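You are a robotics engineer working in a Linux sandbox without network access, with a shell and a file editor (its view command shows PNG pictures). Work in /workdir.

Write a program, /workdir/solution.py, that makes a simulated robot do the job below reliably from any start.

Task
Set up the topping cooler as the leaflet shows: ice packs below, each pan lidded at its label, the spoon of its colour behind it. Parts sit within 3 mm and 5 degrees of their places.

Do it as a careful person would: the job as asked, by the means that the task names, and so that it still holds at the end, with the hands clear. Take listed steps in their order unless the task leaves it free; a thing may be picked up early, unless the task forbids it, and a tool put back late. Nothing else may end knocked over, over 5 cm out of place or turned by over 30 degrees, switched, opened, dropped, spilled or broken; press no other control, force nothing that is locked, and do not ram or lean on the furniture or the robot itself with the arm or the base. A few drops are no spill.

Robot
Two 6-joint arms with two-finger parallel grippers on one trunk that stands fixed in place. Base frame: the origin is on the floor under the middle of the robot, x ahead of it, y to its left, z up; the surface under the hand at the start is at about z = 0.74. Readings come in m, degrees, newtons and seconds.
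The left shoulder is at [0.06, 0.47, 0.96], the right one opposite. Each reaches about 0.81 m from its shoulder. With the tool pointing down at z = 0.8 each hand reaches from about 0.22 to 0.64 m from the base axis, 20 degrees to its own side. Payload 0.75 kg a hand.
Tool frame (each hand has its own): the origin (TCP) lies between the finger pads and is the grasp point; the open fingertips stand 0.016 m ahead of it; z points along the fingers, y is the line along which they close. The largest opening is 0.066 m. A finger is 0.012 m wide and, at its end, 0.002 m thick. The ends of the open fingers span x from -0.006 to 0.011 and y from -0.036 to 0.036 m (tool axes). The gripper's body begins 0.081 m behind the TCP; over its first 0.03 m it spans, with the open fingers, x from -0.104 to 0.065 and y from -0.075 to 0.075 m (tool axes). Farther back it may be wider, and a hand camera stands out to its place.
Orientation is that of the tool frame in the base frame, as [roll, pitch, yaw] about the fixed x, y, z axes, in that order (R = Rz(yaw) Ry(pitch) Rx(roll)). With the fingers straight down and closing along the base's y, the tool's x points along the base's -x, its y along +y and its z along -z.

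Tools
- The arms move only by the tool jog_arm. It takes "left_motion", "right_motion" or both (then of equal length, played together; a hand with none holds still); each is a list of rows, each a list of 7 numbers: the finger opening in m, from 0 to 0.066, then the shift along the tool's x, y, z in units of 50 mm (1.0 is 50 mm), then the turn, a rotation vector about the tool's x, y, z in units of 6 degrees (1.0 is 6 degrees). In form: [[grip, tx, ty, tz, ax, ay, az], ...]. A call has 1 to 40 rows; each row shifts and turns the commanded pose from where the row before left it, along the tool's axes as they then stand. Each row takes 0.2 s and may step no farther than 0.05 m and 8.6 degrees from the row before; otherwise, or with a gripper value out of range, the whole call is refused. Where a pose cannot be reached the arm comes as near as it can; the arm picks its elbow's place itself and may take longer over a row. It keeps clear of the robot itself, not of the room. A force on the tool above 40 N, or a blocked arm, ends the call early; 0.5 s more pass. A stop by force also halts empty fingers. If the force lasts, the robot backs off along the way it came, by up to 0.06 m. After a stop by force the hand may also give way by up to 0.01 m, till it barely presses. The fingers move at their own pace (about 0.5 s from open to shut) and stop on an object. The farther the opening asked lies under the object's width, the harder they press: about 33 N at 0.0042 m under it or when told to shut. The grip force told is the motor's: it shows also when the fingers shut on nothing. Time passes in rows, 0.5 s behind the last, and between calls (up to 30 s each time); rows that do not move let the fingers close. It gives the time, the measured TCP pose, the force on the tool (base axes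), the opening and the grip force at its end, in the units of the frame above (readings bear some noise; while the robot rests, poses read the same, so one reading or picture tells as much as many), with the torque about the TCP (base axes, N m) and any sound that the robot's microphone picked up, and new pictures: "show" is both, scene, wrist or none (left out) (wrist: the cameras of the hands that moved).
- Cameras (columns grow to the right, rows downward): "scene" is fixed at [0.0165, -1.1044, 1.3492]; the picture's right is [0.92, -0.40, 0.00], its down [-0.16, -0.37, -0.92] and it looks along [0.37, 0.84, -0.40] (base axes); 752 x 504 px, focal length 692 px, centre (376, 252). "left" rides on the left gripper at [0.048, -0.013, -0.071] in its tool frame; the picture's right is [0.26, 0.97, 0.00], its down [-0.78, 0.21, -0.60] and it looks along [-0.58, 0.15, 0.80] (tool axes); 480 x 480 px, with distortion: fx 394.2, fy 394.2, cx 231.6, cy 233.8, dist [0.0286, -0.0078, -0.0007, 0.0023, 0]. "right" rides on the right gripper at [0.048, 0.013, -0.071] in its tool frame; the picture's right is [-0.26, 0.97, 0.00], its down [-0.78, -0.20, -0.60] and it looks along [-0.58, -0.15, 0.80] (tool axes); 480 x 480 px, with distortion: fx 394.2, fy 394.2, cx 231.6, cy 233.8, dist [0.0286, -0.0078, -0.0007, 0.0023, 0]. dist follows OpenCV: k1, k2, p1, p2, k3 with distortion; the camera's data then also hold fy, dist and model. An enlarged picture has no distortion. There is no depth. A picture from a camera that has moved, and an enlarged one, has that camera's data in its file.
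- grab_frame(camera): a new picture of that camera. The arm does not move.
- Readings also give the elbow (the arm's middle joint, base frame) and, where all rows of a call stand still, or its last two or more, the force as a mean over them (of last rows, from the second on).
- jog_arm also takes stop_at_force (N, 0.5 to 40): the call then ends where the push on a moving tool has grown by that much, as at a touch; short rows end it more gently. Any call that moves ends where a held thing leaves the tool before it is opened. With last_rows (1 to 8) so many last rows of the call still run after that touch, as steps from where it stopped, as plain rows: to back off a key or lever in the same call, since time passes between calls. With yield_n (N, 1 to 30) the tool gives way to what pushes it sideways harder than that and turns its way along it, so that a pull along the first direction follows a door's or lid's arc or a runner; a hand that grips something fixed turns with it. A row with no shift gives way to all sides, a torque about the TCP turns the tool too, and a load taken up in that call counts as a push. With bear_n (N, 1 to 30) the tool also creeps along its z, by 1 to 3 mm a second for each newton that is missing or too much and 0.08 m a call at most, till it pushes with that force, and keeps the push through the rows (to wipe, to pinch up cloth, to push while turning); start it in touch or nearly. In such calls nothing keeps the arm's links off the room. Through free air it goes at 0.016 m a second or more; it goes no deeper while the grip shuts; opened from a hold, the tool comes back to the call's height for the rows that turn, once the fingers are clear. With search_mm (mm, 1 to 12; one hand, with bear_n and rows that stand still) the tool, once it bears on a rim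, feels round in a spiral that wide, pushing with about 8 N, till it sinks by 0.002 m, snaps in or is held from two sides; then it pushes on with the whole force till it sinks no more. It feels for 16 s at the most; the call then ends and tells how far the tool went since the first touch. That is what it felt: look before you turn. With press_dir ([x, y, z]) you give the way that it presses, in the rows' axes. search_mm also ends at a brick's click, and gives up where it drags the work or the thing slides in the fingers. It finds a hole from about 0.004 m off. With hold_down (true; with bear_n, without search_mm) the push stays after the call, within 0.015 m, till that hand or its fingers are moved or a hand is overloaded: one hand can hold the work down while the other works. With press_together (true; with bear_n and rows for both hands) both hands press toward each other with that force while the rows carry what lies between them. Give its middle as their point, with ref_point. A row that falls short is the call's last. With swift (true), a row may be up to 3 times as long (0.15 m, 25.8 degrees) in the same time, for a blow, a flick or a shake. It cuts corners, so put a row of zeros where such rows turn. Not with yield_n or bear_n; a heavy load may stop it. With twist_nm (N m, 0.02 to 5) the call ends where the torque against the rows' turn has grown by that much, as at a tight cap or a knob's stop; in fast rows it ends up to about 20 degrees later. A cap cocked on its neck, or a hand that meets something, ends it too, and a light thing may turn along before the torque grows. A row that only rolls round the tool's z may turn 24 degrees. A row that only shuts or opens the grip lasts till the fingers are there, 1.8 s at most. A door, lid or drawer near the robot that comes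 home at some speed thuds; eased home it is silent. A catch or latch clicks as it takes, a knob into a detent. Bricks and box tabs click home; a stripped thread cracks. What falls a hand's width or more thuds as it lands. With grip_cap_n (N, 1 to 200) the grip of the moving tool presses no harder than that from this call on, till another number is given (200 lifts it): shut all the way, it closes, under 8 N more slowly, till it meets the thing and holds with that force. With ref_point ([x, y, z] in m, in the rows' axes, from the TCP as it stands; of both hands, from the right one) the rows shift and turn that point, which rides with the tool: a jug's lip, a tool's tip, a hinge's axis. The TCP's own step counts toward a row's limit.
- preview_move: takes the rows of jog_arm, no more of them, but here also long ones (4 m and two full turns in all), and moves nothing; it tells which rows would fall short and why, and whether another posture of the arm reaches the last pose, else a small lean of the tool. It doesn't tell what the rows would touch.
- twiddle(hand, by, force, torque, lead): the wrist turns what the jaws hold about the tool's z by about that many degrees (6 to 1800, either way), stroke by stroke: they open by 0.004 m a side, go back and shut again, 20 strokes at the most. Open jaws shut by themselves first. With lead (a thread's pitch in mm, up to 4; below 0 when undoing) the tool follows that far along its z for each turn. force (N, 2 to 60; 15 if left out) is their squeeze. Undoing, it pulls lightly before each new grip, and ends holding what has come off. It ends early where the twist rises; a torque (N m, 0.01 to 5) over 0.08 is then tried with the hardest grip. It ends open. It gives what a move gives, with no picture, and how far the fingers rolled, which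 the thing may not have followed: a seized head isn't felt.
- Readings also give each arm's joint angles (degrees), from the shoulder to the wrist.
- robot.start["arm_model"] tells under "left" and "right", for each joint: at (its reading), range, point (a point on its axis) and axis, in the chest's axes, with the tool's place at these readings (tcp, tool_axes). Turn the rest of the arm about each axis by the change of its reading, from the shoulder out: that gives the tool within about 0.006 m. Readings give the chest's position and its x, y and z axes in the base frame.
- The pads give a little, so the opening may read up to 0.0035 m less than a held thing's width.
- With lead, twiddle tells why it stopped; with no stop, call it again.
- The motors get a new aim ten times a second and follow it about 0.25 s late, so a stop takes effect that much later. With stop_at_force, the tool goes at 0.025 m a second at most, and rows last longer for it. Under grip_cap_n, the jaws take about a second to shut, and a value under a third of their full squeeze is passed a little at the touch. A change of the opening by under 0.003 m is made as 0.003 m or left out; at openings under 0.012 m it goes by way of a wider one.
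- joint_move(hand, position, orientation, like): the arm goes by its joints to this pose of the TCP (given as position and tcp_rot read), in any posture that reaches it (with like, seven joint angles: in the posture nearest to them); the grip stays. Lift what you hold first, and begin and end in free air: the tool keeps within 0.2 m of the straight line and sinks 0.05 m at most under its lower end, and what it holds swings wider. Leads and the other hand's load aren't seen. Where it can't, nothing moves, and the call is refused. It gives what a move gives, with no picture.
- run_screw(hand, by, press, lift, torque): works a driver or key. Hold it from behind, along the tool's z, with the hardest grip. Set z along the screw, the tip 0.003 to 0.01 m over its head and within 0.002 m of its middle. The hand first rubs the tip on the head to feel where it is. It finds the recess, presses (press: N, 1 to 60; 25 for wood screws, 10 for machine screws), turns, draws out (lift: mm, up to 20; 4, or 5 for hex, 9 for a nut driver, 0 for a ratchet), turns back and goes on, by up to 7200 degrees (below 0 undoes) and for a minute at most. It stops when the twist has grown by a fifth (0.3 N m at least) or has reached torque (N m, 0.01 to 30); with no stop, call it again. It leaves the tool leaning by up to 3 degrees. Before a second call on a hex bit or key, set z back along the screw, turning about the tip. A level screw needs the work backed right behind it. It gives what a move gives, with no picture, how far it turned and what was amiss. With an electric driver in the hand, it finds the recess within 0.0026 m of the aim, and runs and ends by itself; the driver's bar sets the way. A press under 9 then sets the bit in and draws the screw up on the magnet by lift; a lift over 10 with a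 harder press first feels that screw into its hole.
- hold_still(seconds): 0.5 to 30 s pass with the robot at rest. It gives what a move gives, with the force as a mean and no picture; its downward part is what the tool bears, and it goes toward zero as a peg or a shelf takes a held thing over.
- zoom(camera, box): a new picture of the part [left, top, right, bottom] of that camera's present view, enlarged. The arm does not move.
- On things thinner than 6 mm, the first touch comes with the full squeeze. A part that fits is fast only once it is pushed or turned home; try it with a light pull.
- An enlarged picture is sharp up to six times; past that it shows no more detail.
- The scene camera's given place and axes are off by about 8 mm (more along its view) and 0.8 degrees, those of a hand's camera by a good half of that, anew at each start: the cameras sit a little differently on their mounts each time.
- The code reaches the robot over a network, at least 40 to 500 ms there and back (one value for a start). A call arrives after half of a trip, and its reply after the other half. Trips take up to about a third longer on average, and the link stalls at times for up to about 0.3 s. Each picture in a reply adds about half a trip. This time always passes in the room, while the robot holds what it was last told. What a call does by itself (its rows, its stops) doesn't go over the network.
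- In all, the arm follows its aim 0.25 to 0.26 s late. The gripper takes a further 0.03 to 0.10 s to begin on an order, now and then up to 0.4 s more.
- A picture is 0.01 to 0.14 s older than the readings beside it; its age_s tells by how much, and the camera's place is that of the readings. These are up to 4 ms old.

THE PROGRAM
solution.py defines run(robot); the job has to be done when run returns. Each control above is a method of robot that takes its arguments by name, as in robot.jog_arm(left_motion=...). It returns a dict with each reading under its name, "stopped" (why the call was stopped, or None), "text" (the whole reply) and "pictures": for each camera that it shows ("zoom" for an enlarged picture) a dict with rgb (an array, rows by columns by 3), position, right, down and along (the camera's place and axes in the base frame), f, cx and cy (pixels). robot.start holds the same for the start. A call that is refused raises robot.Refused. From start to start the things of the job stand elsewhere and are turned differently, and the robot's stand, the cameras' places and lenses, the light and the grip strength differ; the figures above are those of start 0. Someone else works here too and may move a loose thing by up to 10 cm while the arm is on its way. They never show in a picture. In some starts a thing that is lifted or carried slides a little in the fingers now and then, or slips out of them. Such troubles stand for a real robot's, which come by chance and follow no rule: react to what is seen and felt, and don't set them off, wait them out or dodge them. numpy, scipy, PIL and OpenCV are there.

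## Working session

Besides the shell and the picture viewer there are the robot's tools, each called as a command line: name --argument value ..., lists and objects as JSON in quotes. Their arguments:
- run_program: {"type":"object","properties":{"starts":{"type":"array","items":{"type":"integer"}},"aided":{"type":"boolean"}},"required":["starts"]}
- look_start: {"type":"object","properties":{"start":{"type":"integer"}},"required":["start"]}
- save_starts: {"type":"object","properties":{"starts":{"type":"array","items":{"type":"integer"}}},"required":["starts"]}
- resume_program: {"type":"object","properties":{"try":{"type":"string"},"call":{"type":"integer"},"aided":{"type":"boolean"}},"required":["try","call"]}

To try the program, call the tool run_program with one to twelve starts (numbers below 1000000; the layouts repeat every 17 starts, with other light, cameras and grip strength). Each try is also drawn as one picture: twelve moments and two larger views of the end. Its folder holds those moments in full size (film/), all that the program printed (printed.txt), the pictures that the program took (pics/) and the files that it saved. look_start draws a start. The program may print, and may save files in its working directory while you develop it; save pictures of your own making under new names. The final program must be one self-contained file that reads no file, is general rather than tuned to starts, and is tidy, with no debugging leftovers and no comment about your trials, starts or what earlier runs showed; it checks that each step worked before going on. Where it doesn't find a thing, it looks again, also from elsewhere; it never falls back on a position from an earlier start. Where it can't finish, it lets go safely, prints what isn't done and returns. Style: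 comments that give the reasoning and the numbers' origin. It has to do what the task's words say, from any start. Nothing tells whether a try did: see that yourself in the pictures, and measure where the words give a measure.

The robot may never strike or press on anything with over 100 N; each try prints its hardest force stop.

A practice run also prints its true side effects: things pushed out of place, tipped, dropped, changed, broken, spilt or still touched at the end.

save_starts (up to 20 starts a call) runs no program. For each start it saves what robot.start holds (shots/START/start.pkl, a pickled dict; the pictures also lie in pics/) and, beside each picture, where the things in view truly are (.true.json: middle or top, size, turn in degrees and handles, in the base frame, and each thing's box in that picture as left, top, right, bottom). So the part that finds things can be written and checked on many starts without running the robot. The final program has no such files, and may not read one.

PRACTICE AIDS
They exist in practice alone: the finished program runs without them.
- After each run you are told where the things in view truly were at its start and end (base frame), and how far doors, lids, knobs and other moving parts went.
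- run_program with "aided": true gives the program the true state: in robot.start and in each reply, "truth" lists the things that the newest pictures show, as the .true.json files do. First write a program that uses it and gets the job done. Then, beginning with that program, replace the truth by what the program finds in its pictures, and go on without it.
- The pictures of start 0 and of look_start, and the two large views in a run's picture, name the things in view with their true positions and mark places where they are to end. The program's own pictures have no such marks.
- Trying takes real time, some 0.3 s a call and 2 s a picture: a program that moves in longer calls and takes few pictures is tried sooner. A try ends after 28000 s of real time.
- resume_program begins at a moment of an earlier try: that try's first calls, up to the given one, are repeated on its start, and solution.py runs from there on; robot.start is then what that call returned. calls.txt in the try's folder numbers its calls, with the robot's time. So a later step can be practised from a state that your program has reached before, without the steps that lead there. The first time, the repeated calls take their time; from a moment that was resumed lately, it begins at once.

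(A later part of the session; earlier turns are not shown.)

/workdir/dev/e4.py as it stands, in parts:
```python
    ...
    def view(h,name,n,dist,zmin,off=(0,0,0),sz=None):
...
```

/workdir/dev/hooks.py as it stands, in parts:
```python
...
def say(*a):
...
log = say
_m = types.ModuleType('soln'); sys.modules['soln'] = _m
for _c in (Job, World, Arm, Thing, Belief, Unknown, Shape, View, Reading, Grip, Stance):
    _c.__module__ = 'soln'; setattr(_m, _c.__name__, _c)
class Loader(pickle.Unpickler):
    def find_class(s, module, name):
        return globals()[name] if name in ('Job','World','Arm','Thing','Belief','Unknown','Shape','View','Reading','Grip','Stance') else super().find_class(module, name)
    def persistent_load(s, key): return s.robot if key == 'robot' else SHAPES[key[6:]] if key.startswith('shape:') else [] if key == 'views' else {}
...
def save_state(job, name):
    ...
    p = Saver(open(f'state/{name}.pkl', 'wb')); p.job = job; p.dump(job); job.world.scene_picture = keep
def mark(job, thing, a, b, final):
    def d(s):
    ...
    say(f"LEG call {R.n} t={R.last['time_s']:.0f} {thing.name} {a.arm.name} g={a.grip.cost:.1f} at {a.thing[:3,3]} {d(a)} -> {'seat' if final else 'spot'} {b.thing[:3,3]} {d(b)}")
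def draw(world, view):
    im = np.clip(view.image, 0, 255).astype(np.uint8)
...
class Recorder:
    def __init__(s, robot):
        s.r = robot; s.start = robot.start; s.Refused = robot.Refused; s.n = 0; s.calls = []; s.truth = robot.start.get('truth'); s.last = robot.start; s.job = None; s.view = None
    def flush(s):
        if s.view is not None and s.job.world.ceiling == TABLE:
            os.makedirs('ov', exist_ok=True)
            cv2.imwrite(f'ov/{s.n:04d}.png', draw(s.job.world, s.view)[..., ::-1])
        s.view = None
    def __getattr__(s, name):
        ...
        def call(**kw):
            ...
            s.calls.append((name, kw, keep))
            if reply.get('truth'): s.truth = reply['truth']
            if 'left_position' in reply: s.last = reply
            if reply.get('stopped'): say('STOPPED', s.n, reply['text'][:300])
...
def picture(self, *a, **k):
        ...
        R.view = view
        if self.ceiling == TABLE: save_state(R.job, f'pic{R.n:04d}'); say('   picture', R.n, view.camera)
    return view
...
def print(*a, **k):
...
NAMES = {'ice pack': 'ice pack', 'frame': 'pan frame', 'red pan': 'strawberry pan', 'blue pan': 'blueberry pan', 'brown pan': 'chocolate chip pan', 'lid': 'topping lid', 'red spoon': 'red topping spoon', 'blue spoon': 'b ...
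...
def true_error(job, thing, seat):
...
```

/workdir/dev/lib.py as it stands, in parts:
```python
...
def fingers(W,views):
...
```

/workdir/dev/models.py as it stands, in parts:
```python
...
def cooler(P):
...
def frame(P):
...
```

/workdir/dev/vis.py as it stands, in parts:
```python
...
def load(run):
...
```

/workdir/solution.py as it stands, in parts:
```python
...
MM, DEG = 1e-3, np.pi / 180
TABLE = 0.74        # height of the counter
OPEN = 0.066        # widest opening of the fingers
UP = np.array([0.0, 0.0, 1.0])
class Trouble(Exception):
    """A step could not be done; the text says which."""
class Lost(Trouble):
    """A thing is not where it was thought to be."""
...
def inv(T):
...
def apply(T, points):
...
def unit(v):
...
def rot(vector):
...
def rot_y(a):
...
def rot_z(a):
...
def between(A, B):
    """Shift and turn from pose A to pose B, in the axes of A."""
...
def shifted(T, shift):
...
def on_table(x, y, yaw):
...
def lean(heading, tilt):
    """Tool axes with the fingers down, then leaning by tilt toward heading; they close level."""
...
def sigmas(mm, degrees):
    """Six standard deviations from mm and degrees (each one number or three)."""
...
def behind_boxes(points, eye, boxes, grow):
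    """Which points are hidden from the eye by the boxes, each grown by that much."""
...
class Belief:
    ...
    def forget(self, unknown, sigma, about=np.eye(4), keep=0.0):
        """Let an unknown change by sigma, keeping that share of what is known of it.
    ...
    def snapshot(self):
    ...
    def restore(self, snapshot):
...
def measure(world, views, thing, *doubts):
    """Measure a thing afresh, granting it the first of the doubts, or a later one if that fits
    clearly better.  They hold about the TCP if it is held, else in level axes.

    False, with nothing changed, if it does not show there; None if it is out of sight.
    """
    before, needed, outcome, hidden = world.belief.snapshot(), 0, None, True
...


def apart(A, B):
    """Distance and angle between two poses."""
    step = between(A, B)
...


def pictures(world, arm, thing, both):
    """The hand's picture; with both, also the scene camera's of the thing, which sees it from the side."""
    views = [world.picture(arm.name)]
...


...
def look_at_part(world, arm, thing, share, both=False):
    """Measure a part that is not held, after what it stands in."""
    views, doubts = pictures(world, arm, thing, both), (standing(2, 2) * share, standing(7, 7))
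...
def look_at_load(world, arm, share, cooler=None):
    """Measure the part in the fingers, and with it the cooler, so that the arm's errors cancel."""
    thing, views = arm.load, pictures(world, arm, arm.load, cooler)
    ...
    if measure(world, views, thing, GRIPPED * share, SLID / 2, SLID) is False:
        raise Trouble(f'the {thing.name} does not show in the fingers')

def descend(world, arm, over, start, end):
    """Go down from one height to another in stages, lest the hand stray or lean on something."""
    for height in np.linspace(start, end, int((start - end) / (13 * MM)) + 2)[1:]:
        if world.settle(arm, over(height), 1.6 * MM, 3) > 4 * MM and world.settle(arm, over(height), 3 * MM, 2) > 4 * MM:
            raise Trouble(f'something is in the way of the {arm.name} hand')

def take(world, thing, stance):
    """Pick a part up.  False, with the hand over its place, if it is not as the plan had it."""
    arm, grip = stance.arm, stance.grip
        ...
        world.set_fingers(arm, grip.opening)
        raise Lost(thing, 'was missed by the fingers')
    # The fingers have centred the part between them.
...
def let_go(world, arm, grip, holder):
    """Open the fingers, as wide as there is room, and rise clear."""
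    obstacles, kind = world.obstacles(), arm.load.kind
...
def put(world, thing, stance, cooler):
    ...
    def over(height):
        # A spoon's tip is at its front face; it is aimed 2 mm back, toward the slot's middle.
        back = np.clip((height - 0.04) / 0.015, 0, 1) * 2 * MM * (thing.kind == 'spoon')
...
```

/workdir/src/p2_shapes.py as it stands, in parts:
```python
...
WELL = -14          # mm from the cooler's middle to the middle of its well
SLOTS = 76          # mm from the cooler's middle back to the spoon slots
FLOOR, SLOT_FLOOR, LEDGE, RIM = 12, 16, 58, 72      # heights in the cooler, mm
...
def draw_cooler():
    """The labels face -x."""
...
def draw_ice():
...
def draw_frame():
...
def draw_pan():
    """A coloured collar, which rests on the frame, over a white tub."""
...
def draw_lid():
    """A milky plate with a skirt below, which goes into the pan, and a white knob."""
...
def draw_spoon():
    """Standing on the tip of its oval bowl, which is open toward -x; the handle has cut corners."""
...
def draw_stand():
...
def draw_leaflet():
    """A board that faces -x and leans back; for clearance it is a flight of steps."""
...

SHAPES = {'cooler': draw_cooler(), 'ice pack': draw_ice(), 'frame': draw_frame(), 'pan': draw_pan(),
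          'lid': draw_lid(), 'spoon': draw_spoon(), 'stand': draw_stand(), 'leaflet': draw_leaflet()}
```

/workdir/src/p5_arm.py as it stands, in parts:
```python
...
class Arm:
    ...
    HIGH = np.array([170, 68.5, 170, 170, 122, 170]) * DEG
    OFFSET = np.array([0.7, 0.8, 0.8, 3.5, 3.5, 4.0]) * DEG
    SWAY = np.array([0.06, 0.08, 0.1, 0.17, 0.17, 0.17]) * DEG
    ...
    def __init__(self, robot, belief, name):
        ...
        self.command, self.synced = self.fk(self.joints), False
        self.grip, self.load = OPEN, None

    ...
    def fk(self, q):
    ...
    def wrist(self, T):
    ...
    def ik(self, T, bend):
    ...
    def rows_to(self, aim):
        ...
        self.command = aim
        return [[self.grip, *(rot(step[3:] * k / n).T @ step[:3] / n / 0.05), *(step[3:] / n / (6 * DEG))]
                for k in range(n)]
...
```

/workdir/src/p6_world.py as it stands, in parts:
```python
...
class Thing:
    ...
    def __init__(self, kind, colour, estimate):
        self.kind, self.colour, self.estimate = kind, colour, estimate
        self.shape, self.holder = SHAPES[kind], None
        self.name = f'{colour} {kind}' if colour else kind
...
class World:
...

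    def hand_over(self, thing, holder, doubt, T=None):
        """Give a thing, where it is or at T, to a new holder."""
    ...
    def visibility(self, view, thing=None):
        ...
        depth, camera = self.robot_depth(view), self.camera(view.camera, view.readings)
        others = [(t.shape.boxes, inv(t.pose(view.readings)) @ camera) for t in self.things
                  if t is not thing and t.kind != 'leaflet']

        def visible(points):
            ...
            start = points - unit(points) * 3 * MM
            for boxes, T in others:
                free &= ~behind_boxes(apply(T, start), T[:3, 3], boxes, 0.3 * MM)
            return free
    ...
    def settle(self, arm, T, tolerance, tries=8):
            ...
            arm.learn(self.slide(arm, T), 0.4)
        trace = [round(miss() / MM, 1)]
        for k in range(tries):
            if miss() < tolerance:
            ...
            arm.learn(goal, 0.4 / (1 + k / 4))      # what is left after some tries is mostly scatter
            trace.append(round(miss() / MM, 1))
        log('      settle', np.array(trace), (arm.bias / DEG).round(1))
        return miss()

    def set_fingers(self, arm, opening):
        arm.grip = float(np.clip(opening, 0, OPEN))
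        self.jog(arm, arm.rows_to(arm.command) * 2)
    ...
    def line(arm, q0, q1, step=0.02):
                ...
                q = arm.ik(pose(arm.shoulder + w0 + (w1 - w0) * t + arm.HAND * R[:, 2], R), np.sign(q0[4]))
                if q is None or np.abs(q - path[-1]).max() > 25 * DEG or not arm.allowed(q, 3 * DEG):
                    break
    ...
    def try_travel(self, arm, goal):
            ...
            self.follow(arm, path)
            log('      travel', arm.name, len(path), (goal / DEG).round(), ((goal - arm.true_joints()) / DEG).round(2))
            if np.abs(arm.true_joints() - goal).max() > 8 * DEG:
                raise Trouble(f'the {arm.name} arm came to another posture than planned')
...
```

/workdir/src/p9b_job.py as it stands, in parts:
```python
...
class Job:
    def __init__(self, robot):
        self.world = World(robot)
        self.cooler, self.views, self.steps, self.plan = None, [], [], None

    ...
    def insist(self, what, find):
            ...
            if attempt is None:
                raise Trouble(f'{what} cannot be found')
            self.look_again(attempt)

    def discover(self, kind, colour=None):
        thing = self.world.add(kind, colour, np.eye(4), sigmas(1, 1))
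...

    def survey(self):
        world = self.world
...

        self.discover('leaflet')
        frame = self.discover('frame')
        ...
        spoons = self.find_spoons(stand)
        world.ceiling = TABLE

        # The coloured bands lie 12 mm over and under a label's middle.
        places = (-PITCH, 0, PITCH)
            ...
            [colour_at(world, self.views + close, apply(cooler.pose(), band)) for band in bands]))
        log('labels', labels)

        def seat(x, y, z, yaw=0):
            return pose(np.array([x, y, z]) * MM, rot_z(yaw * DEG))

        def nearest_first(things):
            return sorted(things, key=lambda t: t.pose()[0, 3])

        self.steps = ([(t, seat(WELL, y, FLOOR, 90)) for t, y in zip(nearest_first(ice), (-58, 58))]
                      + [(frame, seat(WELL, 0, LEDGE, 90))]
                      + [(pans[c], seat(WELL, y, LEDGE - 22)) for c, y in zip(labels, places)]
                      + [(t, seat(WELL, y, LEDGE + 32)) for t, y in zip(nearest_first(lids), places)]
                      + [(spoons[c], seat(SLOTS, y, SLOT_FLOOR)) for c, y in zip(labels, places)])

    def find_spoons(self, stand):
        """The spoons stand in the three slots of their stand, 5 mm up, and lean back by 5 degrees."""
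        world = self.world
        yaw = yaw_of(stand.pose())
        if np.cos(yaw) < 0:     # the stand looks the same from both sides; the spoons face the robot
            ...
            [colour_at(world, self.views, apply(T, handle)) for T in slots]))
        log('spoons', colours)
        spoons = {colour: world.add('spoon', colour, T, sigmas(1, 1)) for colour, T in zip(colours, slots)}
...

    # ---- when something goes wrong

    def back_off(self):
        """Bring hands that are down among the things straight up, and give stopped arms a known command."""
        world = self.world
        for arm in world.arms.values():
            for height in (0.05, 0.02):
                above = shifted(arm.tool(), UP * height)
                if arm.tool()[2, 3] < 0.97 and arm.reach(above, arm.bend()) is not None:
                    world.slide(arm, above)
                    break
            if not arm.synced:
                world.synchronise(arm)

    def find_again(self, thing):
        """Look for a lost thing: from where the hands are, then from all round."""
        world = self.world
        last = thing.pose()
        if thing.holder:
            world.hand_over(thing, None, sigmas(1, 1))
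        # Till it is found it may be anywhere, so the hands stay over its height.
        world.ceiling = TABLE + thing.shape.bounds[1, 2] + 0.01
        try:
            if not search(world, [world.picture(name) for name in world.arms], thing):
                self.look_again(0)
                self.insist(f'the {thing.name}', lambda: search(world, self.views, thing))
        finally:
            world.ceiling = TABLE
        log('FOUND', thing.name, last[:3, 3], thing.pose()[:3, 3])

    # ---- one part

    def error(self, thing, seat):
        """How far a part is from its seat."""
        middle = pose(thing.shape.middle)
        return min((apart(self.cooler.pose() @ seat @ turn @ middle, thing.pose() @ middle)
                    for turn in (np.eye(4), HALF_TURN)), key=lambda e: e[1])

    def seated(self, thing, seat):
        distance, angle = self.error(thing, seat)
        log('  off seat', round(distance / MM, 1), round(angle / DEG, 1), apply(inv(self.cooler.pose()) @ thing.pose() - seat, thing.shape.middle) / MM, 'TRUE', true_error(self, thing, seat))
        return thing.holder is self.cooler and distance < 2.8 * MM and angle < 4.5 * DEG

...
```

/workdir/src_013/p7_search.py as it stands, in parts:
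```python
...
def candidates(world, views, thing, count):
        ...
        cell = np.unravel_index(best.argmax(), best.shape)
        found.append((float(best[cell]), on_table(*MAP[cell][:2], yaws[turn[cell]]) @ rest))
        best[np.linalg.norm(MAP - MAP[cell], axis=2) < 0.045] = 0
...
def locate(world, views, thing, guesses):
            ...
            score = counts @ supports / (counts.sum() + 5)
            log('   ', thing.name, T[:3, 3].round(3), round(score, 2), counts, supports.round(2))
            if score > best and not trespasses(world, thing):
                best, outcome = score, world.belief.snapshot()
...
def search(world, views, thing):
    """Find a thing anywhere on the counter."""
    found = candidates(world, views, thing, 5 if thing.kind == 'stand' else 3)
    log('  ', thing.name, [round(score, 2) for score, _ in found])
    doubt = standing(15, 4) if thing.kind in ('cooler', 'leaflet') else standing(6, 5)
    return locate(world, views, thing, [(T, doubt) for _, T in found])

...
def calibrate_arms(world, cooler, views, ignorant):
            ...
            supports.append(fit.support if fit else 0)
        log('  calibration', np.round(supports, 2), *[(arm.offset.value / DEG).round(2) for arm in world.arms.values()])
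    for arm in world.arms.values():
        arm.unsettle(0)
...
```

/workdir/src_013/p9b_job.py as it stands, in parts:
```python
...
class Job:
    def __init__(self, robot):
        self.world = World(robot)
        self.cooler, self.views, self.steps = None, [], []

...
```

```bash
cd /workdir; cp -r src src_022; python3 - <<'E'
import re
def sub(f,a,b,n=1):
    s=open(f).read(); assert s.count(a)>=1,(f,a); s=s.replace(a,b) if n==0 else s.replace(a,b,n); open(f,'w').write(s)
f='src/p5_arm.py'
sub(f,"""    OFFSET =""","""    SPARE = np.array([3, 3, 14, 3, 3, 3]) * DEG     # by how much they may be passed on the way
    OFFSET =""")
sub(f,"self.grip, self.load = OPEN, None","self.order, self.load, self.grip = OPEN, None, None     # opening asked for, thing held, and how")
sub(f,"[[self.grip, *","[[self.order, *")
f='src/p6_world.py'
sub(f,"arm.grip = float(","arm.order = float(")
sub(f,"arm.allowed(q, 3 * DEG)","arm.allowed(q, arm.SPARE)",0)
sub(f,"""        trace = [round(miss() / MM, 1)]
""","")
sub(f,"""            trace.append(round(miss() / MM, 1))
        log('      settle', np.array(trace), (arm.bias / DEG).round(1))
""","")
sub(f,"""            log('      travel', arm.name, len(path), (goal / DEG).round(), ((goal - arm.true_joints()) / DEG).round(2))
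""","")
sub(f,"""        others = [(t.shape.boxes, inv(t.pose(view.readings)) @ camera) for t in self.things
                  if t is not thing and t.kind != 'leaflet']
""","""        # An edge right beside a part that was put in or on later would be mistaken for that part's.
        others = [(t.shape.boxes, inv(t.pose(view.readings)) @ camera, 2.5 if thing and t.rank > thing.rank else 0.3)
                  for t in self.things if t is not thing and t.kind != 'leaflet']
""")
sub(f,"""            for boxes, T in others:
                free &= ~behind_boxes(apply(T, start), T[:3, 3], boxes, 0.3 * MM)""","""            for boxes, T, grow in others:
                free &= ~behind_boxes(apply(T, start), T[:3, 3], boxes, grow * MM)""")
sub(f,"self.shape, self.holder = SHAPES[kind], None","self.shape, self.rank, self.holder = SHAPES[kind], list(SHAPES).index(kind), None")
f='src/p2_shapes.py'
sub(f,"""SHAPES = {'cooler': draw_cooler(), 'ice pack': draw_ice(), 'frame': draw_frame(), 'pan': draw_pan(),
          'lid': draw_lid(), 'spoon': draw_spoon(), 'stand': draw_stand(), 'leaflet': draw_leaflet()}
""","""# In the order in which they rest on each other.
SHAPES = {'leaflet': draw_leaflet(), 'stand': draw_stand(), 'cooler': draw_cooler(), 'ice pack': draw_ice(),
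          'frame': draw_frame(), 'pan': draw_pan(), 'lid': draw_lid(), 'spoon': draw_spoon()}
""")
f='src/p7_search.py'
sub(f,"""            log('   ', thing.name, T[:3, 3].round(3), round(score, 2), counts, supports.round(2))
""","")
sub(f,"""    log('  ', thing.name, [round(score, 2) for score, _ in found])
""","")
sub(f,"""        log('  calibration', np.round(supports, 2), *[(arm.offset.value / DEG).round(2) for arm in world.arms.values()])
""","")
sub(f,"found.append((float(best[cell]), on_table(*MAP[cell][:2], yaws[turn[cell]]) @ rest))","found.append(on_table(*MAP[cell][:2], yaws[turn[cell]]) @ rest)")
sub(f,"""    found = candidates(world, views, thing, 5 if thing.kind == 'stand' else 3)
""","")
sub(f,"[(T, doubt) for _, T in found])","[(T, doubt) for T in candidates(world, views, thing, 4)])")
E
cat > src/p8_plan.py <<'E'
# ---------------------------------------------------------------------------- planning

# tool: its pose in the thing's frame; width: of what it grips; opening: to come and go with.
Grip = namedtuple('Grip', 'tool width opening cost')
# A way to have the fingers on a thing that is at a pose.
Stance = namedtuple('Stance', 'cost arm grip thing joints')
# A part's way in one hand: to its seat (final), or to a spot on the counter.
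Leg = namedtuple('Leg', 'cost take give final')
HALF_TURN = pose(rotation=rot_z(np.pi))
TIPS = np.array([2.25, 0, 16]) * MM     # the point between the fingertips, in tool axes
SLACK = 8 * MM                          # how much the fingers open to let go
LOOK, NEAR = 0.055, 0.024               # heights over a grip for the first and the last look


def make_grips(x, y, z, heading, width, opening, cost=0.0, steepest=60, deeper=0):
    """Grips with the fingertips' lowest corner at (x, y, z) mm, in all tilts and from both ends."""
    grips = []
    for turn, tilt in itertools.product((0, 180), range(-steepest, steepest + 1, 10)):
        R = lean((heading + turn) * DEG, tilt * DEG)
        tip = np.array([x, y, z + 5 * abs(np.sin(tilt * DEG))]) + deeper * R[:, 2]      # the tips are 10 mm wide
        grips.append(Grip(pose(tip * MM - R @ TIPS, R), width * MM, opening * MM, cost))
    return grips


def askew(grip):
    """(tool pose, cost) turned or rolled about the fingertips.  A last resort, as the part then has
    to square up with the closing pads."""
    tip, level = apply(grip.tool, TIPS), np.cross(grip.tool[:3, 1], UP)
    for roll, yaw in itertools.product((0, 8, -8), (0, 12, -12, 24, -24)):
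        turn = pose(tip + UP * abs(roll) * DEG * grip.opening / 2, rot_z(yaw * DEG) @ rot(level * roll * DEG))
        yield turn @ pose(-tip) @ grip.tool, abs(roll) / 3 + abs(yaw) / 6


# Grips cost more the farther they are from a part's middle, as it may then turn in the fingers.
GRIPS = {
    # The tips stay 3 mm over the cooler's ribs.
    'ice pack': [g for x in range(-36, 37, 12) for g in make_grips(x, 0, 9, 0, 54, 66, (x / 20) ** 2)],
    # By a cross bar; a rail serves only to fetch a frame that lies far away.
    'frame': [g for x in (-39.5, 39.5) for y in (-36, -24, -12, 0, 12, 24, 36)
              for g in make_grips(x, y, 3.5, 90, 28.2, 42, (y / 24) ** 2)]
             + [g for y in (-58.2, 58.2) for g in make_grips(0, y, 3.5, 0, 13.6, 30, 4)],
    # By the collar, with the tips 8 mm over the frame.
    'pan': [g for x in (-14, 0, 14) for g in make_grips(x, 0, 42, 0, 58, 66, (x / 14) ** 2)],
    # By the knob's sides or ends.
    'lid': [g for x in (-6, 0, 6) for g in make_grips(x, 0, 13.5, 0, 14, 34, (x / 12) ** 2)]
           + make_grips(0, 0, 13.5, 90, 32, 50, 1.5),
    # By the handle's end, the tips ending just past its axis so that it can also be laid on the counter.
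    # With the camera right over it, too little of it shows.
    'spoon': [g._replace(cost=g.cost + 4 * max(1 - abs(apply(g.tool, (0.048, 0, -0.071))[0]) / 0.04, 0))
              for z in (114, 102) for g in make_grips(0, 0, z, 0, 13.4, 36, (114 - z) / 12, 70, 1.5)],
}
# Heights over its seat, mm, at which a part is still free: for a look, and just over its guides.
ENTRY = {'ice pack': (66, 10), 'frame': (34, 17), 'pan': (52, 37), 'lid': (26, 9), 'spoon': (74, 60)}


def releases(kind, seat):
    """(pose, cost) at which a part may be let go so that it ends on its seat, cheapest first.

    Far seats are out of reach unless the hand is higher, or leans farther toward the robot, than
    a square grip allows.  So an ice pack may be set down on one edge or corner, and a spoon may be
    turned a little in its slot and left to slide the last of the way.
    """
    found = [(seat, 0), (seat @ HALF_TURN, 0)]
    if kind == 'spoon':
        found = [(shifted(seat @ pose(rotation=rot_z(yaw * DEG) @ rot_y(2 * DEG)), UP * high * MM), high / 2 + abs(yaw))
                 for high in (0, 5, 10) for yaw in (0, 3, -3, 6, -6)]
    if kind == 'ice pack':
        found = []
        for roll, pitch in itertools.product((0, 4, -4, 8, -8), (0, 5, -5, 10, -10, 15, -15)):
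            corner = pose(np.array([np.sign(pitch) * 48.5, -np.sign(roll) * 23, 4]) * MM)   # inside its rounding
            T = seat @ corner @ pose(rotation=rot((roll * DEG, 0, 0)) @ rot_y(pitch * DEG)) @ inv(corner)
            found += [(T @ turn, abs(roll) / 2 + abs(pitch) / 3) for turn in (np.eye(4), HALF_TURN)]
    return sorted(found, key=lambda f: f[1])


def strain(arm, q):
    """What speaks against a posture: a stretched arm is limp, a straight wrist unsteady, a joint
    near its end leaves no room to correct, and a camera that looks level sees little."""
    read = (q - arm.offset.value) / DEG
    spare = np.minimum(read - arm.LOW / DEG, arm.HIGH / DEG - read)
    T = arm.fk(q)
    return (max(55 - read[2], 0) ** 2 / 250 + max(30 - abs(read[4]), 0) ** 2 / 200
            + (np.maximum(12 - spare[3:], 0) ** 2).sum() / 100 + 3 * (1 + T[2, 2])
            + 2 * (1 + (T @ arm.mount.value)[2, 2]) + 0.5 * (q[4] < 0))


class Planner:
    """Chooses hand, grip and, if no one grip serves for taking and placing, a spot in between.

    setbacks are (posture, cost) of earlier tries with this part, which are not repeated lightly.
    """

    def __init__(self, world, thing, setbacks):
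        self.world, self.thing, self.setbacks = world, thing, setbacks
        self.obstacles = world.obstacles([thing])
        self.rests = (LYING, LYING @ HALF_TURN) if thing.kind == 'spoon' else (np.eye(4),)
        self.grips = [(arm, grip) for arm in world.arms.values() for grip in GRIPS[thing.kind]]

    def stances(self, T, grips, rise, extra=0.0, ways=lambda grip: [(grip.tool, 0)]):
        """The reachable stances at a pose of the thing, cheapest first; clearance is not yet checked."""
        found = []
        for arm, grip in grips:
            for tool, cost in ways(grip):
                tool = T @ tool
                if tool[2, 2] > -0.3 or np.linalg.norm(arm.wrist(tool)) > 0.6:
                    continue
                for bend in (1, -1):
                    q = arm.reach(tool, bend)
                    above = None if q is None else arm.reach(shifted(tool, UP * rise), bend)
                    if above is not None and np.abs(above - q).max() < 60 * DEG:
                        shunned = sum(c for p, c in self.setbacks if np.abs(p - q).max() < 8 * DEG)
                        effort = (strain(arm, q) + strain(arm, above)) / 2
                        found.append(Stance(extra + cost + shunned + effort, arm, grip, T, q))
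        return sorted(found, key=lambda s: s.cost + s.grip.cost)

    def cleared(self, stance, taking):
        """The stance with the cost of narrow gaps added, or None if the hand would touch something."""
        grip = stance.grip
        points, margin = stance.arm.body(stance.joints, grip.opening if taking else min(grip.width + SLACK, OPEN))
        gap = self.world.distances(points, self.obstacles, 0.015)
        if grip is stance.arm.grip:
            gap += 2 * MM       # the margins were for the errors of taking, which are known by now
        else:                   # the open fingers are close to the thing itself by design
            gap = np.minimum(gap, self.world.distances(points, [(self.thing.shape, inv(stance.thing))]) + 1.5 * MM)
        gap -= margin
        tips, rest = gap[margin < 0.2 * MM].min(), gap[margin >= 0.2 * MM].min()
        if min(tips, rest) < 0.4 * MM:
            return None
        return stance._replace(cost=stance.cost + (max(2.5 * MM - tips, 0) + max(4 * MM - rest, 0)) / (2 * MM))

    def best(self, stances, taking, count=200):
        return list(itertools.islice(filter(None, (self.cleared(s, taking) for s in stances)), count))

    def takes(self):
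        """The stances to begin with: for a held part the present one, with the grip as it truly is."""
        T = self.thing.pose()
        if self.thing.in_hand():
            arm = self.thing.holder
            arm.grip = arm.grip._replace(tool=inv(self.thing.estimate.value), cost=0)
            return [Stance(0, arm, arm.grip, T, arm.true_joints())]
        return (self.best(self.stances(T, self.grips, LOOK), True)
                or self.best(self.stances(T, self.grips, LOOK, ways=askew), True))

    def gives(self, targets, grips):
        """The stances at the (pose, cost) targets; dear targets count only if the cheap ones will not do."""
        found = []
        for T, cost in targets:
            if cost < min([s.cost + s.grip.cost for s in found], default=np.inf):
                found += self.best(self.stances(T, grips, ENTRY[self.thing.kind][0] * MM, cost), False)
        return found

    def pair(self, takes, gives, final):
        """The cheapest leg with one hand and grip.  A pan must stay level on it, and no part
        should swing about as the wrist bends over."""
        legs = [Leg(a.cost + b.cost + a.grip.cost + np.abs(a.joints - b.joints).max() / 4
                    + 4 * (a.joints[4] * b.joints[4] < 0), a, b, final)
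                for a in takes for b in gives if a.arm is b.arm and a.grip is b.grip]
        for leg in sorted(legs, key=lambda leg: leg.cost):
            if self.thing.kind != 'pan' or self.world.line(leg.take.arm, leg.take.joints, leg.give.joints):
                return leg
        return None

    def spots(self):
        """Free poses on the counter in front of the robot, with 20 mm all round."""
        for y, x in itertools.product((0, 0.06, -0.06, 0.12, -0.12, 0.2, -0.2, 0.3, -0.3, 0.4), (0.3, 0.35, 0.4, 0.46)):
            for yaw, rest in itertools.product(range(0, 360, 30), self.rests):
                T = on_table(x, y, yaw * DEG) @ rest
                points = apply(T, self.thing.shape.skin)
                # The counter's near edge is at x = 0.15 to 0.2.
                if points[:, 0].min() > 0.23 and self.world.distances(points, self.obstacles, floor=False).min() > 0.02:
                    yield T

    def at_spot(self, T, known, taking):
        """The best stances at a spot with the hands and grips of the known ones."""
        grips = list({(s.arm.name, id(s.grip)): (s.arm, s.grip) for s in known}.values())
        return self.best(self.stances(T, grips, LOOK), taking, 4)

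    def varied(self, stances):
        """The best few for each hand, of those whose grip also suits the thing at rest on the counter."""
        def steep(s):
            return min((rest @ s.grip.tool)[2, 2] for rest in self.rests)

        ranked = sorted([s for s in stances if steep(s) < -0.45], key=lambda s: s.cost + s.grip.cost + 3 * steep(s))
        return [s for name in ('left', 'right') for s in [s for s in ranked if s.arm.name == name][:10]]

    def plan(self, targets, patience):
        """The next leg: to one of the targets or, if that saves more than 'patience', by way of a spot."""
        takes, gives = self.takes(), self.gives(targets, self.grips)
        if not takes:
            raise Trouble(f'no hand can take the {self.thing.name}')
        own = self.gives(targets, [(takes[0].arm, takes[0].grip)]) if self.thing.in_hand() else gives
        best = self.pair(takes, own, True)
        bound = best.cost - patience if best else np.inf
        takes, gives = self.varied(takes), self.varied(gives)
        first_least, second_least = (min([s.cost + s.grip.cost for s in group], default=50) for group in (takes, gives))
        for T in self.spots():
            if bound < first_least + second_least + 2.5:     # no two legs can be much cheaper
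                break
            first = self.pair(takes, self.at_spot(T, takes, False), False)
            if first and first.cost + second_least < bound:
                # If no second leg exists, a spot near the middle at least brings the part within reach.
                second = self.pair(self.at_spot(T, gives, True), gives, True)
                cost = first.cost + (second.cost if second else 50 + 50 * abs(T[1, 3]))
                if cost < bound:
                    bound, best = cost, first
        if best is None:
            raise Trouble(f'there is no place to set down the {self.thing.name}')
        return best


E
cat > src/p9a_hands.py <<'E'
# ---------------------------------------------------------------------------- measuring parts

# How a part may lie off its grip, along and about the tool's axes: the flat pads square it up, but
# it can swing about the line between them, and slide along them.
GRIPPED = sigmas(np.array([1.5, 0.4, 1.5]), np.array([1.0, 3, 1.0]))
SLID = sigmas(np.array([6, 0.6, 6]), np.array([1.5, 9, 1.5]))
SWUNG = sigmas(np.array([8, 2, 8]), np.array([5, 20, 5]))


def measure(world, views, thing, *doubts):
    """Measure a thing afresh, granting it the first of the doubts, or a later one if that fits
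    clearly better.  They hold about the fingertips if it is held, else in level axes.

    False, with nothing changed, if it does not show there; None if it is out of sight.
    """
    before, needed, outcome, hidden = world.belief.snapshot(), 0, None, True
    about = (inv(thing.estimate.value) @ pose(TIPS * 0.6) if thing.in_hand()
             else pose(rotation=thing.pose()[:3, :3].T))
    for doubt in doubts:
        world.belief.forget(thing.estimate, doubt, about, keep=1)
        fits = [fit for fit in (world.fit(view, thing, learn=True) for view in views) if fit]
        hidden = hidden and not fits
        if any(fit.support > SUPPORT[thing.kind] for fit in fits):
            counts, supports = np.array([(fit.count, fit.support) for fit in fits]).T
            score = np.average(supports, weights=np.sqrt(counts))
            if score > needed:
                # With more freedom some more edges are met by chance, the more so the fewer there are.
                needed, outcome = score + 0.03 + 0.4 / np.sqrt(counts.sum()), world.belief.snapshot()
        world.belief.restore(before)
        if needed > 0.75:       # nothing will fit clearly better
            break
    world.belief.restore(outcome or before)
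    return None if hidden else outcome is not None


def apart(A, B):
    """Distance and angle between two poses."""
    step = between(A, B)
    return np.linalg.norm(step[:3]), np.linalg.norm(step[3:])


def pictures(world, arm, thing, both):
    """The hand's picture; with both, also the scene camera's of the thing, which sees it from the side."""
    views = [world.picture(arm.name)]
    return views + [world.picture('scene', apply(thing.pose(), thing.shape.middle), 0.24)] if both else views


def look_at_holder(world, views, holder, but=None):
    """Measure the cooler or the stand, which is loose too, and the parts that are in it."""
    if measure(world, views[::-1], holder, standing(0.3, 0.08), standing(4, 2)) is False:
        raise Lost(holder)
    for part in world.things:
        if part.holder is holder and part is not but:
            measure(world, views[:1], part, sigmas(np.array([0.2, 0.2, 0]), np.array([0, 0, 0.1])))


def look_at_part(world, arm, thing, share, both=False):
    """Measure a part that is not held, after what it stands in."""
    views, doubts = pictures(world, arm, thing, both), (standing(2, 2) * share, standing(7, 7))
    if thing.holder:
        look_at_holder(world, views, thing.holder, thing)
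        level = sigmas(np.array([1.5, 1.5, 0.3]), np.array([0.2, 0.2, 2]))
        doubts = (sigmas(1.5, 2) if thing.kind == 'spoon' else level) * share, sigmas(2, 3), sigmas(4, 8)
    if not measure(world, views, thing, *doubts):
        raise Lost(thing)


def look_at_load(world, arm, share, cooler=None):
    """Measure the part in the fingers, and with it the cooler, so that the arm's errors cancel."""
    thing, views = arm.load, pictures(world, arm, arm.load, cooler)
    if cooler:
        look_at_holder(world, views, cooler)
    if measure(world, views, thing, GRIPPED * share, SLID / 2, SLID) is False and not measure(world, views, thing, SWUNG):
        raise Trouble(f'the {thing.name} does not show in the fingers')


# ---------------------------------------------------------------------------- taking and placing

HOVER = 1.2 * MM    # a part is let go this far over its place, where nothing rubs while it is lined up


def descend(world, arm, over, start, end):
    """Go down from one height to another in stages, lest the hand stray or lean on something."""
    for height in np.linspace(start, end, int((start - end) / (13 * MM)) + 2)[1:]:
        if world.settle(arm, over(height), 1.6 * MM, 3) > 4 * MM and world.settle(arm, over(height), 3 * MM, 2) > 4 * MM:
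            raise Trouble(f'something is in the way of the {arm.name} hand')


def squared(T, grip, tool):
    """The pose that a part at T takes as the flat pads close on it: square to them, and centred."""
    middle, across = apply(T @ grip.tool, TIPS), tool[:3, 1]
    turn = np.cross((T @ grip.tool)[:3, 1], across)
    centring = across * ((tool[:3, 3] - middle) @ across)
    return pose(middle + centring, rot(unit(turn) * np.arcsin(np.linalg.norm(turn)))) @ shifted(T, -middle)


def take(world, thing, stance):
    """Pick a part up.  False, with the hand over its place, if it is not as the plan had it."""
    arm, grip = stance.arm, stance.grip
    approach = inv(stance.thing) @ arm.fk(stance.joints)

    def over(height):
        return shifted(thing.pose() @ approach, UP * height)

    def as_planned(share):
        look_at_part(world, arm, thing, share)
        distance, angle = apart(stance.thing, thing.pose())
        return distance < 6 * MM and angle < 6 * DEG

    world.home(world.other(arm))
    world.set_fingers(arm, grip.opening)
    world.travel(arm, arm.ik(over(LOOK), np.sign(stance.joints[4])))
    if not as_planned(1):
        return False
    world.settle(arm, over(NEAR), 2 * MM, 4)
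    if not as_planned(0.4):
        return False
    world.settle(arm, over(NEAR), 1.6 * MM, 4)
    descend(world, arm, over, NEAR, 0)
    if not as_planned(0.4):
        world.slide(arm, shifted(arm.tool(), UP * LOOK))
        return False
    world.settle(arm, over(0), 1.6 * MM, 3)
    world.set_fingers(arm, 0)
    # The pads give by up to 3.5 mm; a part that is gripped askew reads wider.
    if not grip.width - 6 * MM < arm.opening < (grip.width + grip.opening) / 2:
        world.set_fingers(arm, grip.opening)
        raise Lost(thing, 'was missed by the fingers')
    tool, lift = arm.tool(), ENTRY[thing.kind][0] * MM if thing.holder else 0.03
    world.hand_over(thing, arm, sigmas(0.3, 0.3), squared(thing.pose(), grip, tool))
    arm.grip = grip._replace()
    world.slide(arm, shifted(tool, UP * lift))
    look_at_load(world, arm, 1)
    return True


def let_go(world, arm, holder):
    """Open the fingers, as wide as there is room, and rise clear."""
    obstacles, kind, grip = world.obstacles(), arm.load.kind, arm.grip
    world.hand_over(arm.load, holder, sigmas(0.5, 0.5))
    roomy = world.distances(arm.body(arm.true_joints(), grip.opening)[0], obstacles, floor=False).min() > 3 * MM
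    if kind == 'spoon' and holder:
        # It stands on a round tip, and only friction on the slot's back rim keeps it from tipping
        # sideways.  So the fingers first guide it, with 1.2 mm of play, till it has sunk against that.
        world.set_fingers(arm, grip.width + 2.4 * MM)
        world.robot.hold_still(seconds=1)
    world.set_fingers(arm, grip.opening if roomy else grip.width + SLACK)
    start = arm.tool()
    world.slide(arm, shifted(start, UP * NEAR), 8 * MM)
    world.slide(arm, shifted(start, UP * LOOK))


def sunk(thing, rest):
    """Where a part that is let go comes to lie: as high and as level as at 'rest'."""
    T, middle = thing.pose(), thing.shape.middle
    turn = T[:3, :3] @ rest[:3, :3].T
    R = rot_z(np.arctan2(turn[1, 0], turn[0, 0])) @ rest[:3, :3]
    return pose(np.r_[apply(T, middle)[:2], apply(rest, middle)[2]] - R @ middle, R)


def put(world, thing, stance, cooler=None, seat=None):
    """Set a held part down: on its seat in the cooler, or else on the counter."""
    arm = thing.holder
    local = inv(cooler.pose()) @ stance.thing if cooler else None

    def goal():
        return cooler.pose() @ local if cooler else stance.thing

    def over(height):
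        # A spoon's tip is at its front face; it is aimed 2 mm back, toward the slot's middle.
        back = np.clip((height - 0.04) / 0.015, 0, 1) * 2 * MM * (thing.kind == 'spoon')
        return shifted(goal() @ pose((back, 0, 0)), UP * height) @ inv(thing.estimate.value)

    high, low = np.array(ENTRY[thing.kind] if cooler else (30, 12)) * MM
    world.home(world.other(arm))
    world.travel(arm, arm.ik(over(high), np.sign(stance.joints[4])))
    look_at_load(world, arm, 0.4, cooler)
    if cooler:
        world.settle(arm, over((high + low) / 2), 2 * MM, 4)
        world.settle(arm, over(low), 1.5 * MM, 4)
        look_at_load(world, arm, 0.2, cooler)
    world.settle(arm, over(low), (1.2 if cooler else 2) * MM, 12)
    # What is learnt while the part may rub on its guides does not hold for the way back.
    bias = arm.bias
    try:
        descend(world, arm, over, low, HOVER)
        for _ in range(3 if cooler else 0):
            world.settle(arm, over(HOVER), 1.0 * MM, 5)
            look_at_load(world, arm, 0.2, cooler)
            if world.settle(arm, over(HOVER), 1.3 * MM, 0) < 1.3 * MM:
                break
    finally:
        arm.bias = bias
    rest = goal() if cooler is None else cooler.pose() @ seat
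    rest = sunk(thing, rest @ pose(rotation=rot_y(2 * DEG)) if cooler and thing.kind == 'spoon' else rest)
    let_go(world, arm, cooler)
    world.hand_over(thing, cooler, standing(0.5, 0.5), rest)
    look_at_part(world, arm, thing, 1, both=bool(cooler))


E
python3 - <<'E'
f='/workdir/src/p9b_job.py'
s=open(f).read()
a=s.index("    def discover(self"); b=s.index("    def survey(self)")
s=s[:a]+'''    def discover(self):
        """Find the leaflet and the loose things.  What is found no longer confuses the search for
        the rest, so each set of pictures is gone through twice."""
        wanted = ([('leaflet', None), ('frame', None)] + [('pan', colour) for colour in COLOURS]
                  + [('ice pack', None)] * 2 + [('stand', None)] + [('lid', None)] * 3)
        missing = [self.world.add(kind, colour, np.eye(4), sigmas(1, 1)) for kind, colour in wanted]

        def find():
            for _ in range(2):
                missing[:] = [thing for thing in missing if not search(self.world, self.views, thing)]
            return not missing
        self.insist(lambda: ', '.join(f'the {thing.name}' for thing in missing), find)

'''+s[b:]
s=s.replace("""raise Trouble(f'{what} cannot be found')""","""raise Trouble(f'{what() if callable(what) else what} cannot be found')""")
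a=s.index("        self.discover('leaflet')"); b=s.index("        world.ceiling = TABLE\n\n        # The coloured")
s=s[:a]+'''        self.discover()
        self.find_spoons(world.all('stand')[0])
'''+s[b:]
a=s.index("        log('labels', labels)"); b=s.index("    def find_spoons")
s=s[:a]+'''
        def seat(x, y, z, yaw=0):
            return pose(np.array([x, y, z]) * MM, rot_z(yaw * DEG))

        def row(kind, x, z):
            # Lids are all alike; the nearest go first, which clears the way to the others.
            things = world.all(kind)
            things.sort(key=lambda t: labels.index(t.colour) if t.colour else t.pose()[0, 3])
            return [(thing, seat(x, y, z)) for thing, y in zip(things, places)]

        packs = sorted(world.all('ice pack'), key=lambda t: t.pose()[0, 3])
        self.steps = ([(pack, seat(WELL, y, FLOOR, 90)) for pack, y in zip(packs, (-58, 58))]
                      + [(world.all('frame')[0], seat(WELL, 0, LEDGE, 90))]
                      + row('pan', WELL, LEDGE - 22) + row('lid', WELL, LEDGE + 32) + row('spoon', SLOTS, SLOT_FLOOR))

'''+s[b:]
a=s.index("        log('spoons', colours)"); b=s.index("    # ---- when something goes wrong")
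s=s[:a]+'''        for colour, T in zip(colours, slots):
            world.hand_over(world.add('spoon', colour, T, sigmas(1, 1)), stand, sigmas(1, 1.5))

'''+s[b:]
a=s.index("    def back_off(self)")
s=s[:a]+'''    def back_off(self):
        """Bring hands that are down among the things straight up, and give stopped arms a known command."""
        world = self.world
        for arm in world.arms.values():
            for _ in range(4):
                above = shifted(arm.tool(), UP * 0.025)
                q = arm.ik(above, arm.bend())
                room = world.room(arm, arm.true_joints(), world.obstacles(), world.keep_off(world.other(arm)))
                if room > 0.012 or q is None or not arm.allowed(q, arm.SPARE / 2):
                    break
                world.slide(arm, above)
            if not arm.synced:
                world.synchronise(arm)

    def find_again(self, thing):
        """Look for a lost thing: from where the hands are, then from all round."""
        world = self.world
        if thing.holder:
            world.hand_over(thing, None, sigmas(1, 1))
        # Till it is found it may be anywhere, so the hands stay over its height.
        world.ceiling = TABLE + thing.shape.bounds[1, 2] + 0.01
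        try:
            if not search(world, [world.picture(name) for name in world.arms], thing):
                self.look_again(0)
                self.insist(f'the {thing.name}', lambda: search(world, self.views, thing))
        finally:
            world.ceiling = TABLE

    # ---- one part

    def error(self, thing, seat):
        """How far a part's middle is from where it belongs, and by how much the part is turned."""
        middle = pose(thing.shape.middle)
        return min((apart(self.cooler.pose() @ seat @ turn @ middle, thing.pose() @ middle)
                    for turn in (np.eye(4), HALF_TURN)), key=lambda e: e[1])

    def seated(self, thing, seat, tries):
        """The task allows 3 mm and 5 degrees.  At first a mm is kept for the measurement's error,
        but for a spoon, which has to lean 2 mm back against its slot."""
        distance, angle = self.error(thing, seat)
        limit = min(max(2.0 + 0.3 * tries, 2.7 * (thing.kind == 'spoon')), 3) * MM
        return thing.holder is self.cooler and distance < limit and angle < 4.5 * DEG

    def bring(self, thing, seat):
        """Take a part and put it down, as often as it takes to have it on its seat."""
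        setbacks, tries = [], 0
        for attempt in range(30):
            stance = None
            try:
                if self.seated(thing, seat, tries - 1):
                    return
                targets = releases(thing.kind, self.cooler.pose() @ seat)
                leg = Planner(self.world, thing, setbacks).plan(targets, patience=5 + attempt)
                stance = leg.give if thing.in_hand() else leg.take
                if not thing.in_hand():
                    take(self.world, thing, stance)
                elif leg.final:
                    put(self.world, thing, stance, self.cooler, seat)
                    setbacks.append((stance.joints, 0.5))
                    tries += 1
                else:
                    put(self.world, thing, stance)
            except Trouble as trouble:
                print(f'{trouble}; trying again')
                self.back_off()
                if isinstance(trouble, Lost):
                    self.find_again(trouble.thing)
                elif stance:
                    setbacks.append((stance.joints, 4))
                else:
                    raise
        raise Trouble(f'the {thing.name} could not be seated')

    def work(self):
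        while self.steps:
            self.bring(*self.steps[0])
            self.steps.pop(0)
        for arm in self.world.arms.values():
            self.world.home(arm)


def run(robot):
    job = Job(robot)
    try:
        job.survey()
        job.work()
    except (Trouble, robot.Refused) as trouble:
        print('Not finished:', trouble)
'''
s=s.replace("self.cooler, self.views, self.steps, self.plan = None, [], [], None","self.cooler, self.views, self.steps = None, [], []")
open(f,'w').write(s)
f='/workdir/src/p6_world.py'
s=open(f).read()
s=s.replace("""    def hand_over(self""","""    def all(self, kind):
        return [thing for thing in self.things if thing.kind == kind]

    def hand_over(self""")
open(f,'w').write(s)
f='/workdir/dev/hooks.py'
s=open(f).read()
a=s.index("def mark("); b=s.index("def draw(")
s=s[:a]+'''def _d(s):
    T = s.arm.fk(s.joints); return f"c={s.cost:.1f} tilt={np.arccos(-T[2,2])/DEG:.0f}{'F' if T[2,0]>0 else ''} q={(s.joints/DEG).round().astype(int)}"
_plan = Planner.plan
def plan(self, targets, patience):
    R = self.world.robot; t0 = time.time(); save_state(R.job, f'leg{R.n:04d}')
    leg = _plan(self, targets, patience); a, b = leg.take, leg.give
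    say(f"{'leg' if self.thing.in_hand() else 'LEG'} call {R.n} t={R.last['time_s']:.0f} {self.thing.name} {a.arm.name} g={a.grip.cost:.1f} at {a.thing[:3,3]} {_d(a)} -> {'seat' if leg.final else 'spot'} {b.thing[:3,3]} {_d(b)} ({time.time()-t0:.0f}s)")
    return leg
Planner.plan = plan
_fits = []
_fit = World.fit
def fit(self, view, thing, learn=False):
    f = _fit(self, view, thing, learn); _fits.append(f"{view.camera[0]}{f.count}:{f.support:.2f}" if f else view.camera[0] + '-'); return f
World.fit = fit
_measure = measure
def measure(world, views, thing, *doubts):
    old = thing.estimate.value; _fits.clear(); r = _measure(world, views, thing, *doubts)
    if r is not None: say('    see', thing.name, r, *_fits, (between(old, thing.estimate.value) / sigmas(1, 1)).round(1))
    return r
_locate = locate
def locate(world, views, thing, guesses):
    _fits.clear(); r = _locate(world, views, thing, guesses)
    say('  LOCATE', thing.name, r, thing.pose()[:3, 3], [T[:2, 3].round(2).tolist() for T, _ in guesses], *[f for f in _fits if f[1] != '-'][:24]); return r
_settle, _follow, _trace = World.settle, World.follow, []
def follow(self, arm, path):
    _follow(self, arm, path)
    if _trace: _trace.append(np.linalg.norm(arm.miss(_trace[0], arm.true_joints()), axis=1).max() / MM)
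    elif len(path) > 6: say('      move', self.robot.n, arm.name, len(path), (path[-1] / DEG).round(), ((path[-1] - arm.true_joints()) / DEG).round(1))
def settle(self, arm, T, tolerance, tries=8):
    _trace[:] = [T, np.linalg.norm(arm.miss(T, arm.true_joints()), axis=1).max() / MM]
    try: return _settle(self, arm, T, tolerance, tries)
    finally: say('      settle', self.robot.n, np.array(_trace[1:]).round(1), (arm.bias / DEG).round(1)); _trace.clear()
World.settle, World.follow = settle, follow
_seated = Job.seated
def seated(self, thing, seat, tries):
    r = _seated(self, thing, seat, tries)
    if thing.holder is self.cooler:
        d, a = self.error(thing, seat)
        say('  off seat', thing.name, r, round(d / MM, 1), round(a / DEG, 1), (apply(inv(self.cooler.pose()) @ thing.pose(), thing.shape.middle) - apply(seat, thing.shape.middle)).round(4) / MM, 'TRUE', true_error(self, thing, seat))
    return r
Job.seated = seated
'''+s[b:]
s=s.replace("Reading, Grip, Stance)","Reading, Grip, Stance, Leg)").replace("'Grip','Stance')","'Grip','Stance','Leg')")
s=s.replace("""            if reply.get('truth'): s.truth = reply['truth']
""","""            if reply.get('truth'): s.watch(reply['truth']); s.truth = reply['truth']
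""")
s=s.replace("""    def flush(s):
        if s.view""","""    def watch(s, truth):
        held = [a.load.name for a in s.job.world.arms.values() if a.load] if s.job else []
        for t in truth:
            if t['name'] not in list(NAMES.values()) + ['topping cooler', 'spoon drying stand']: continue
            seen = s.seen.setdefault(t['name'], []); c = np.array(t['centre'])
            k = min(range(len(seen)), key=lambda k: np.linalg.norm(seen[k] - c), default=None)
            far = 9 if k is None else np.linalg.norm(seen[k] - c)
            if far > 0.004 and len(seen) < {'ice pack': 2, 'topping lid': 3}.get(t['name'], 1): seen.append(c); continue
            if far > 0.004 and not any(NAMES[h] == t['name'] for h in held): say('MOVED', s.n, t['name'], seen[k], c, t['yaw'], t['tilt'])
            seen[k] = c
    def flush(s):
        if s.view""")
s=s.replace("s.r = robot; s.start","s.seen = {}; s.r = robot; s.start")
s=s.replace("if s.view is not None and s.job.world.ceiling == TABLE:","if s.view is not None and s.job.steps:").replace("if self.ceiling == TABLE: save_state","if R.job.steps: save_state")
s=s.replace("cv2.imwrite(f'ov/{s.n:04d}.png', draw(s.job.world, s.view)[..., ::-1])","cv2.imwrite(f'ov/{s.n:04d}.jpg', draw(s.job.world, s.view)[..., ::-1], [1, 95, cv2.IMWRITE_JPEG_SAMPLING_FACTOR, cv2.IMWRITE_JPEG_SAMPLING_FACTOR_444])")
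open(f,'w').write(s)
E
cat > dev/sum.sh <<'E'
#!/bin/bash
for d in /workdir/runs/$1_start${2:-*}; do echo "=== $d"; grep -E "^LEG|off seat|PRINT|STOPPED|SOUND|REFUSED|MOVED|END|Error" $d/log.txt | sed -E 's/ g=[0-9.]+//; s/ q=\[[^]]*\]//g; s/array//; s/  +/ /g; s/ call//; s/tilt=//g; s/ 0\.7[0-9]* *\]/]/g' | cut -c1-${3:-150}; done
E
cat > dev/bad.sh <<'E'
#!/bin/bash
for d in /workdir/runs/$1_start${2:-*}; do echo "=== $d $(grep -c '^LEG' $d/log.txt) legs"; grep -E "off seat.*False|PRINT|STOPPED|SOUND|REFUSED|MOVED|END|Error" $d/log.txt | sed -E 's/array//; s/  +/ /g' | uniq -c | cut -c5-${3:-170} | head -${4:-14}; done
E
chmod +x dev/*.sh; df -h /workdir | tail -1; du -sh runs; free -g | head -2; ./build.sh e8; python3 -c "import ast;ast.parse(open('solution.py').read())"; grep -n "log(" src/*.py | grep -v np.log
```

```text
/dev/vda        252G  2.7G   79G   4% /
1.1G	runs
               total        used        free      shared  buff/cache   available
Mem:               3           0           3           0           0           3
```

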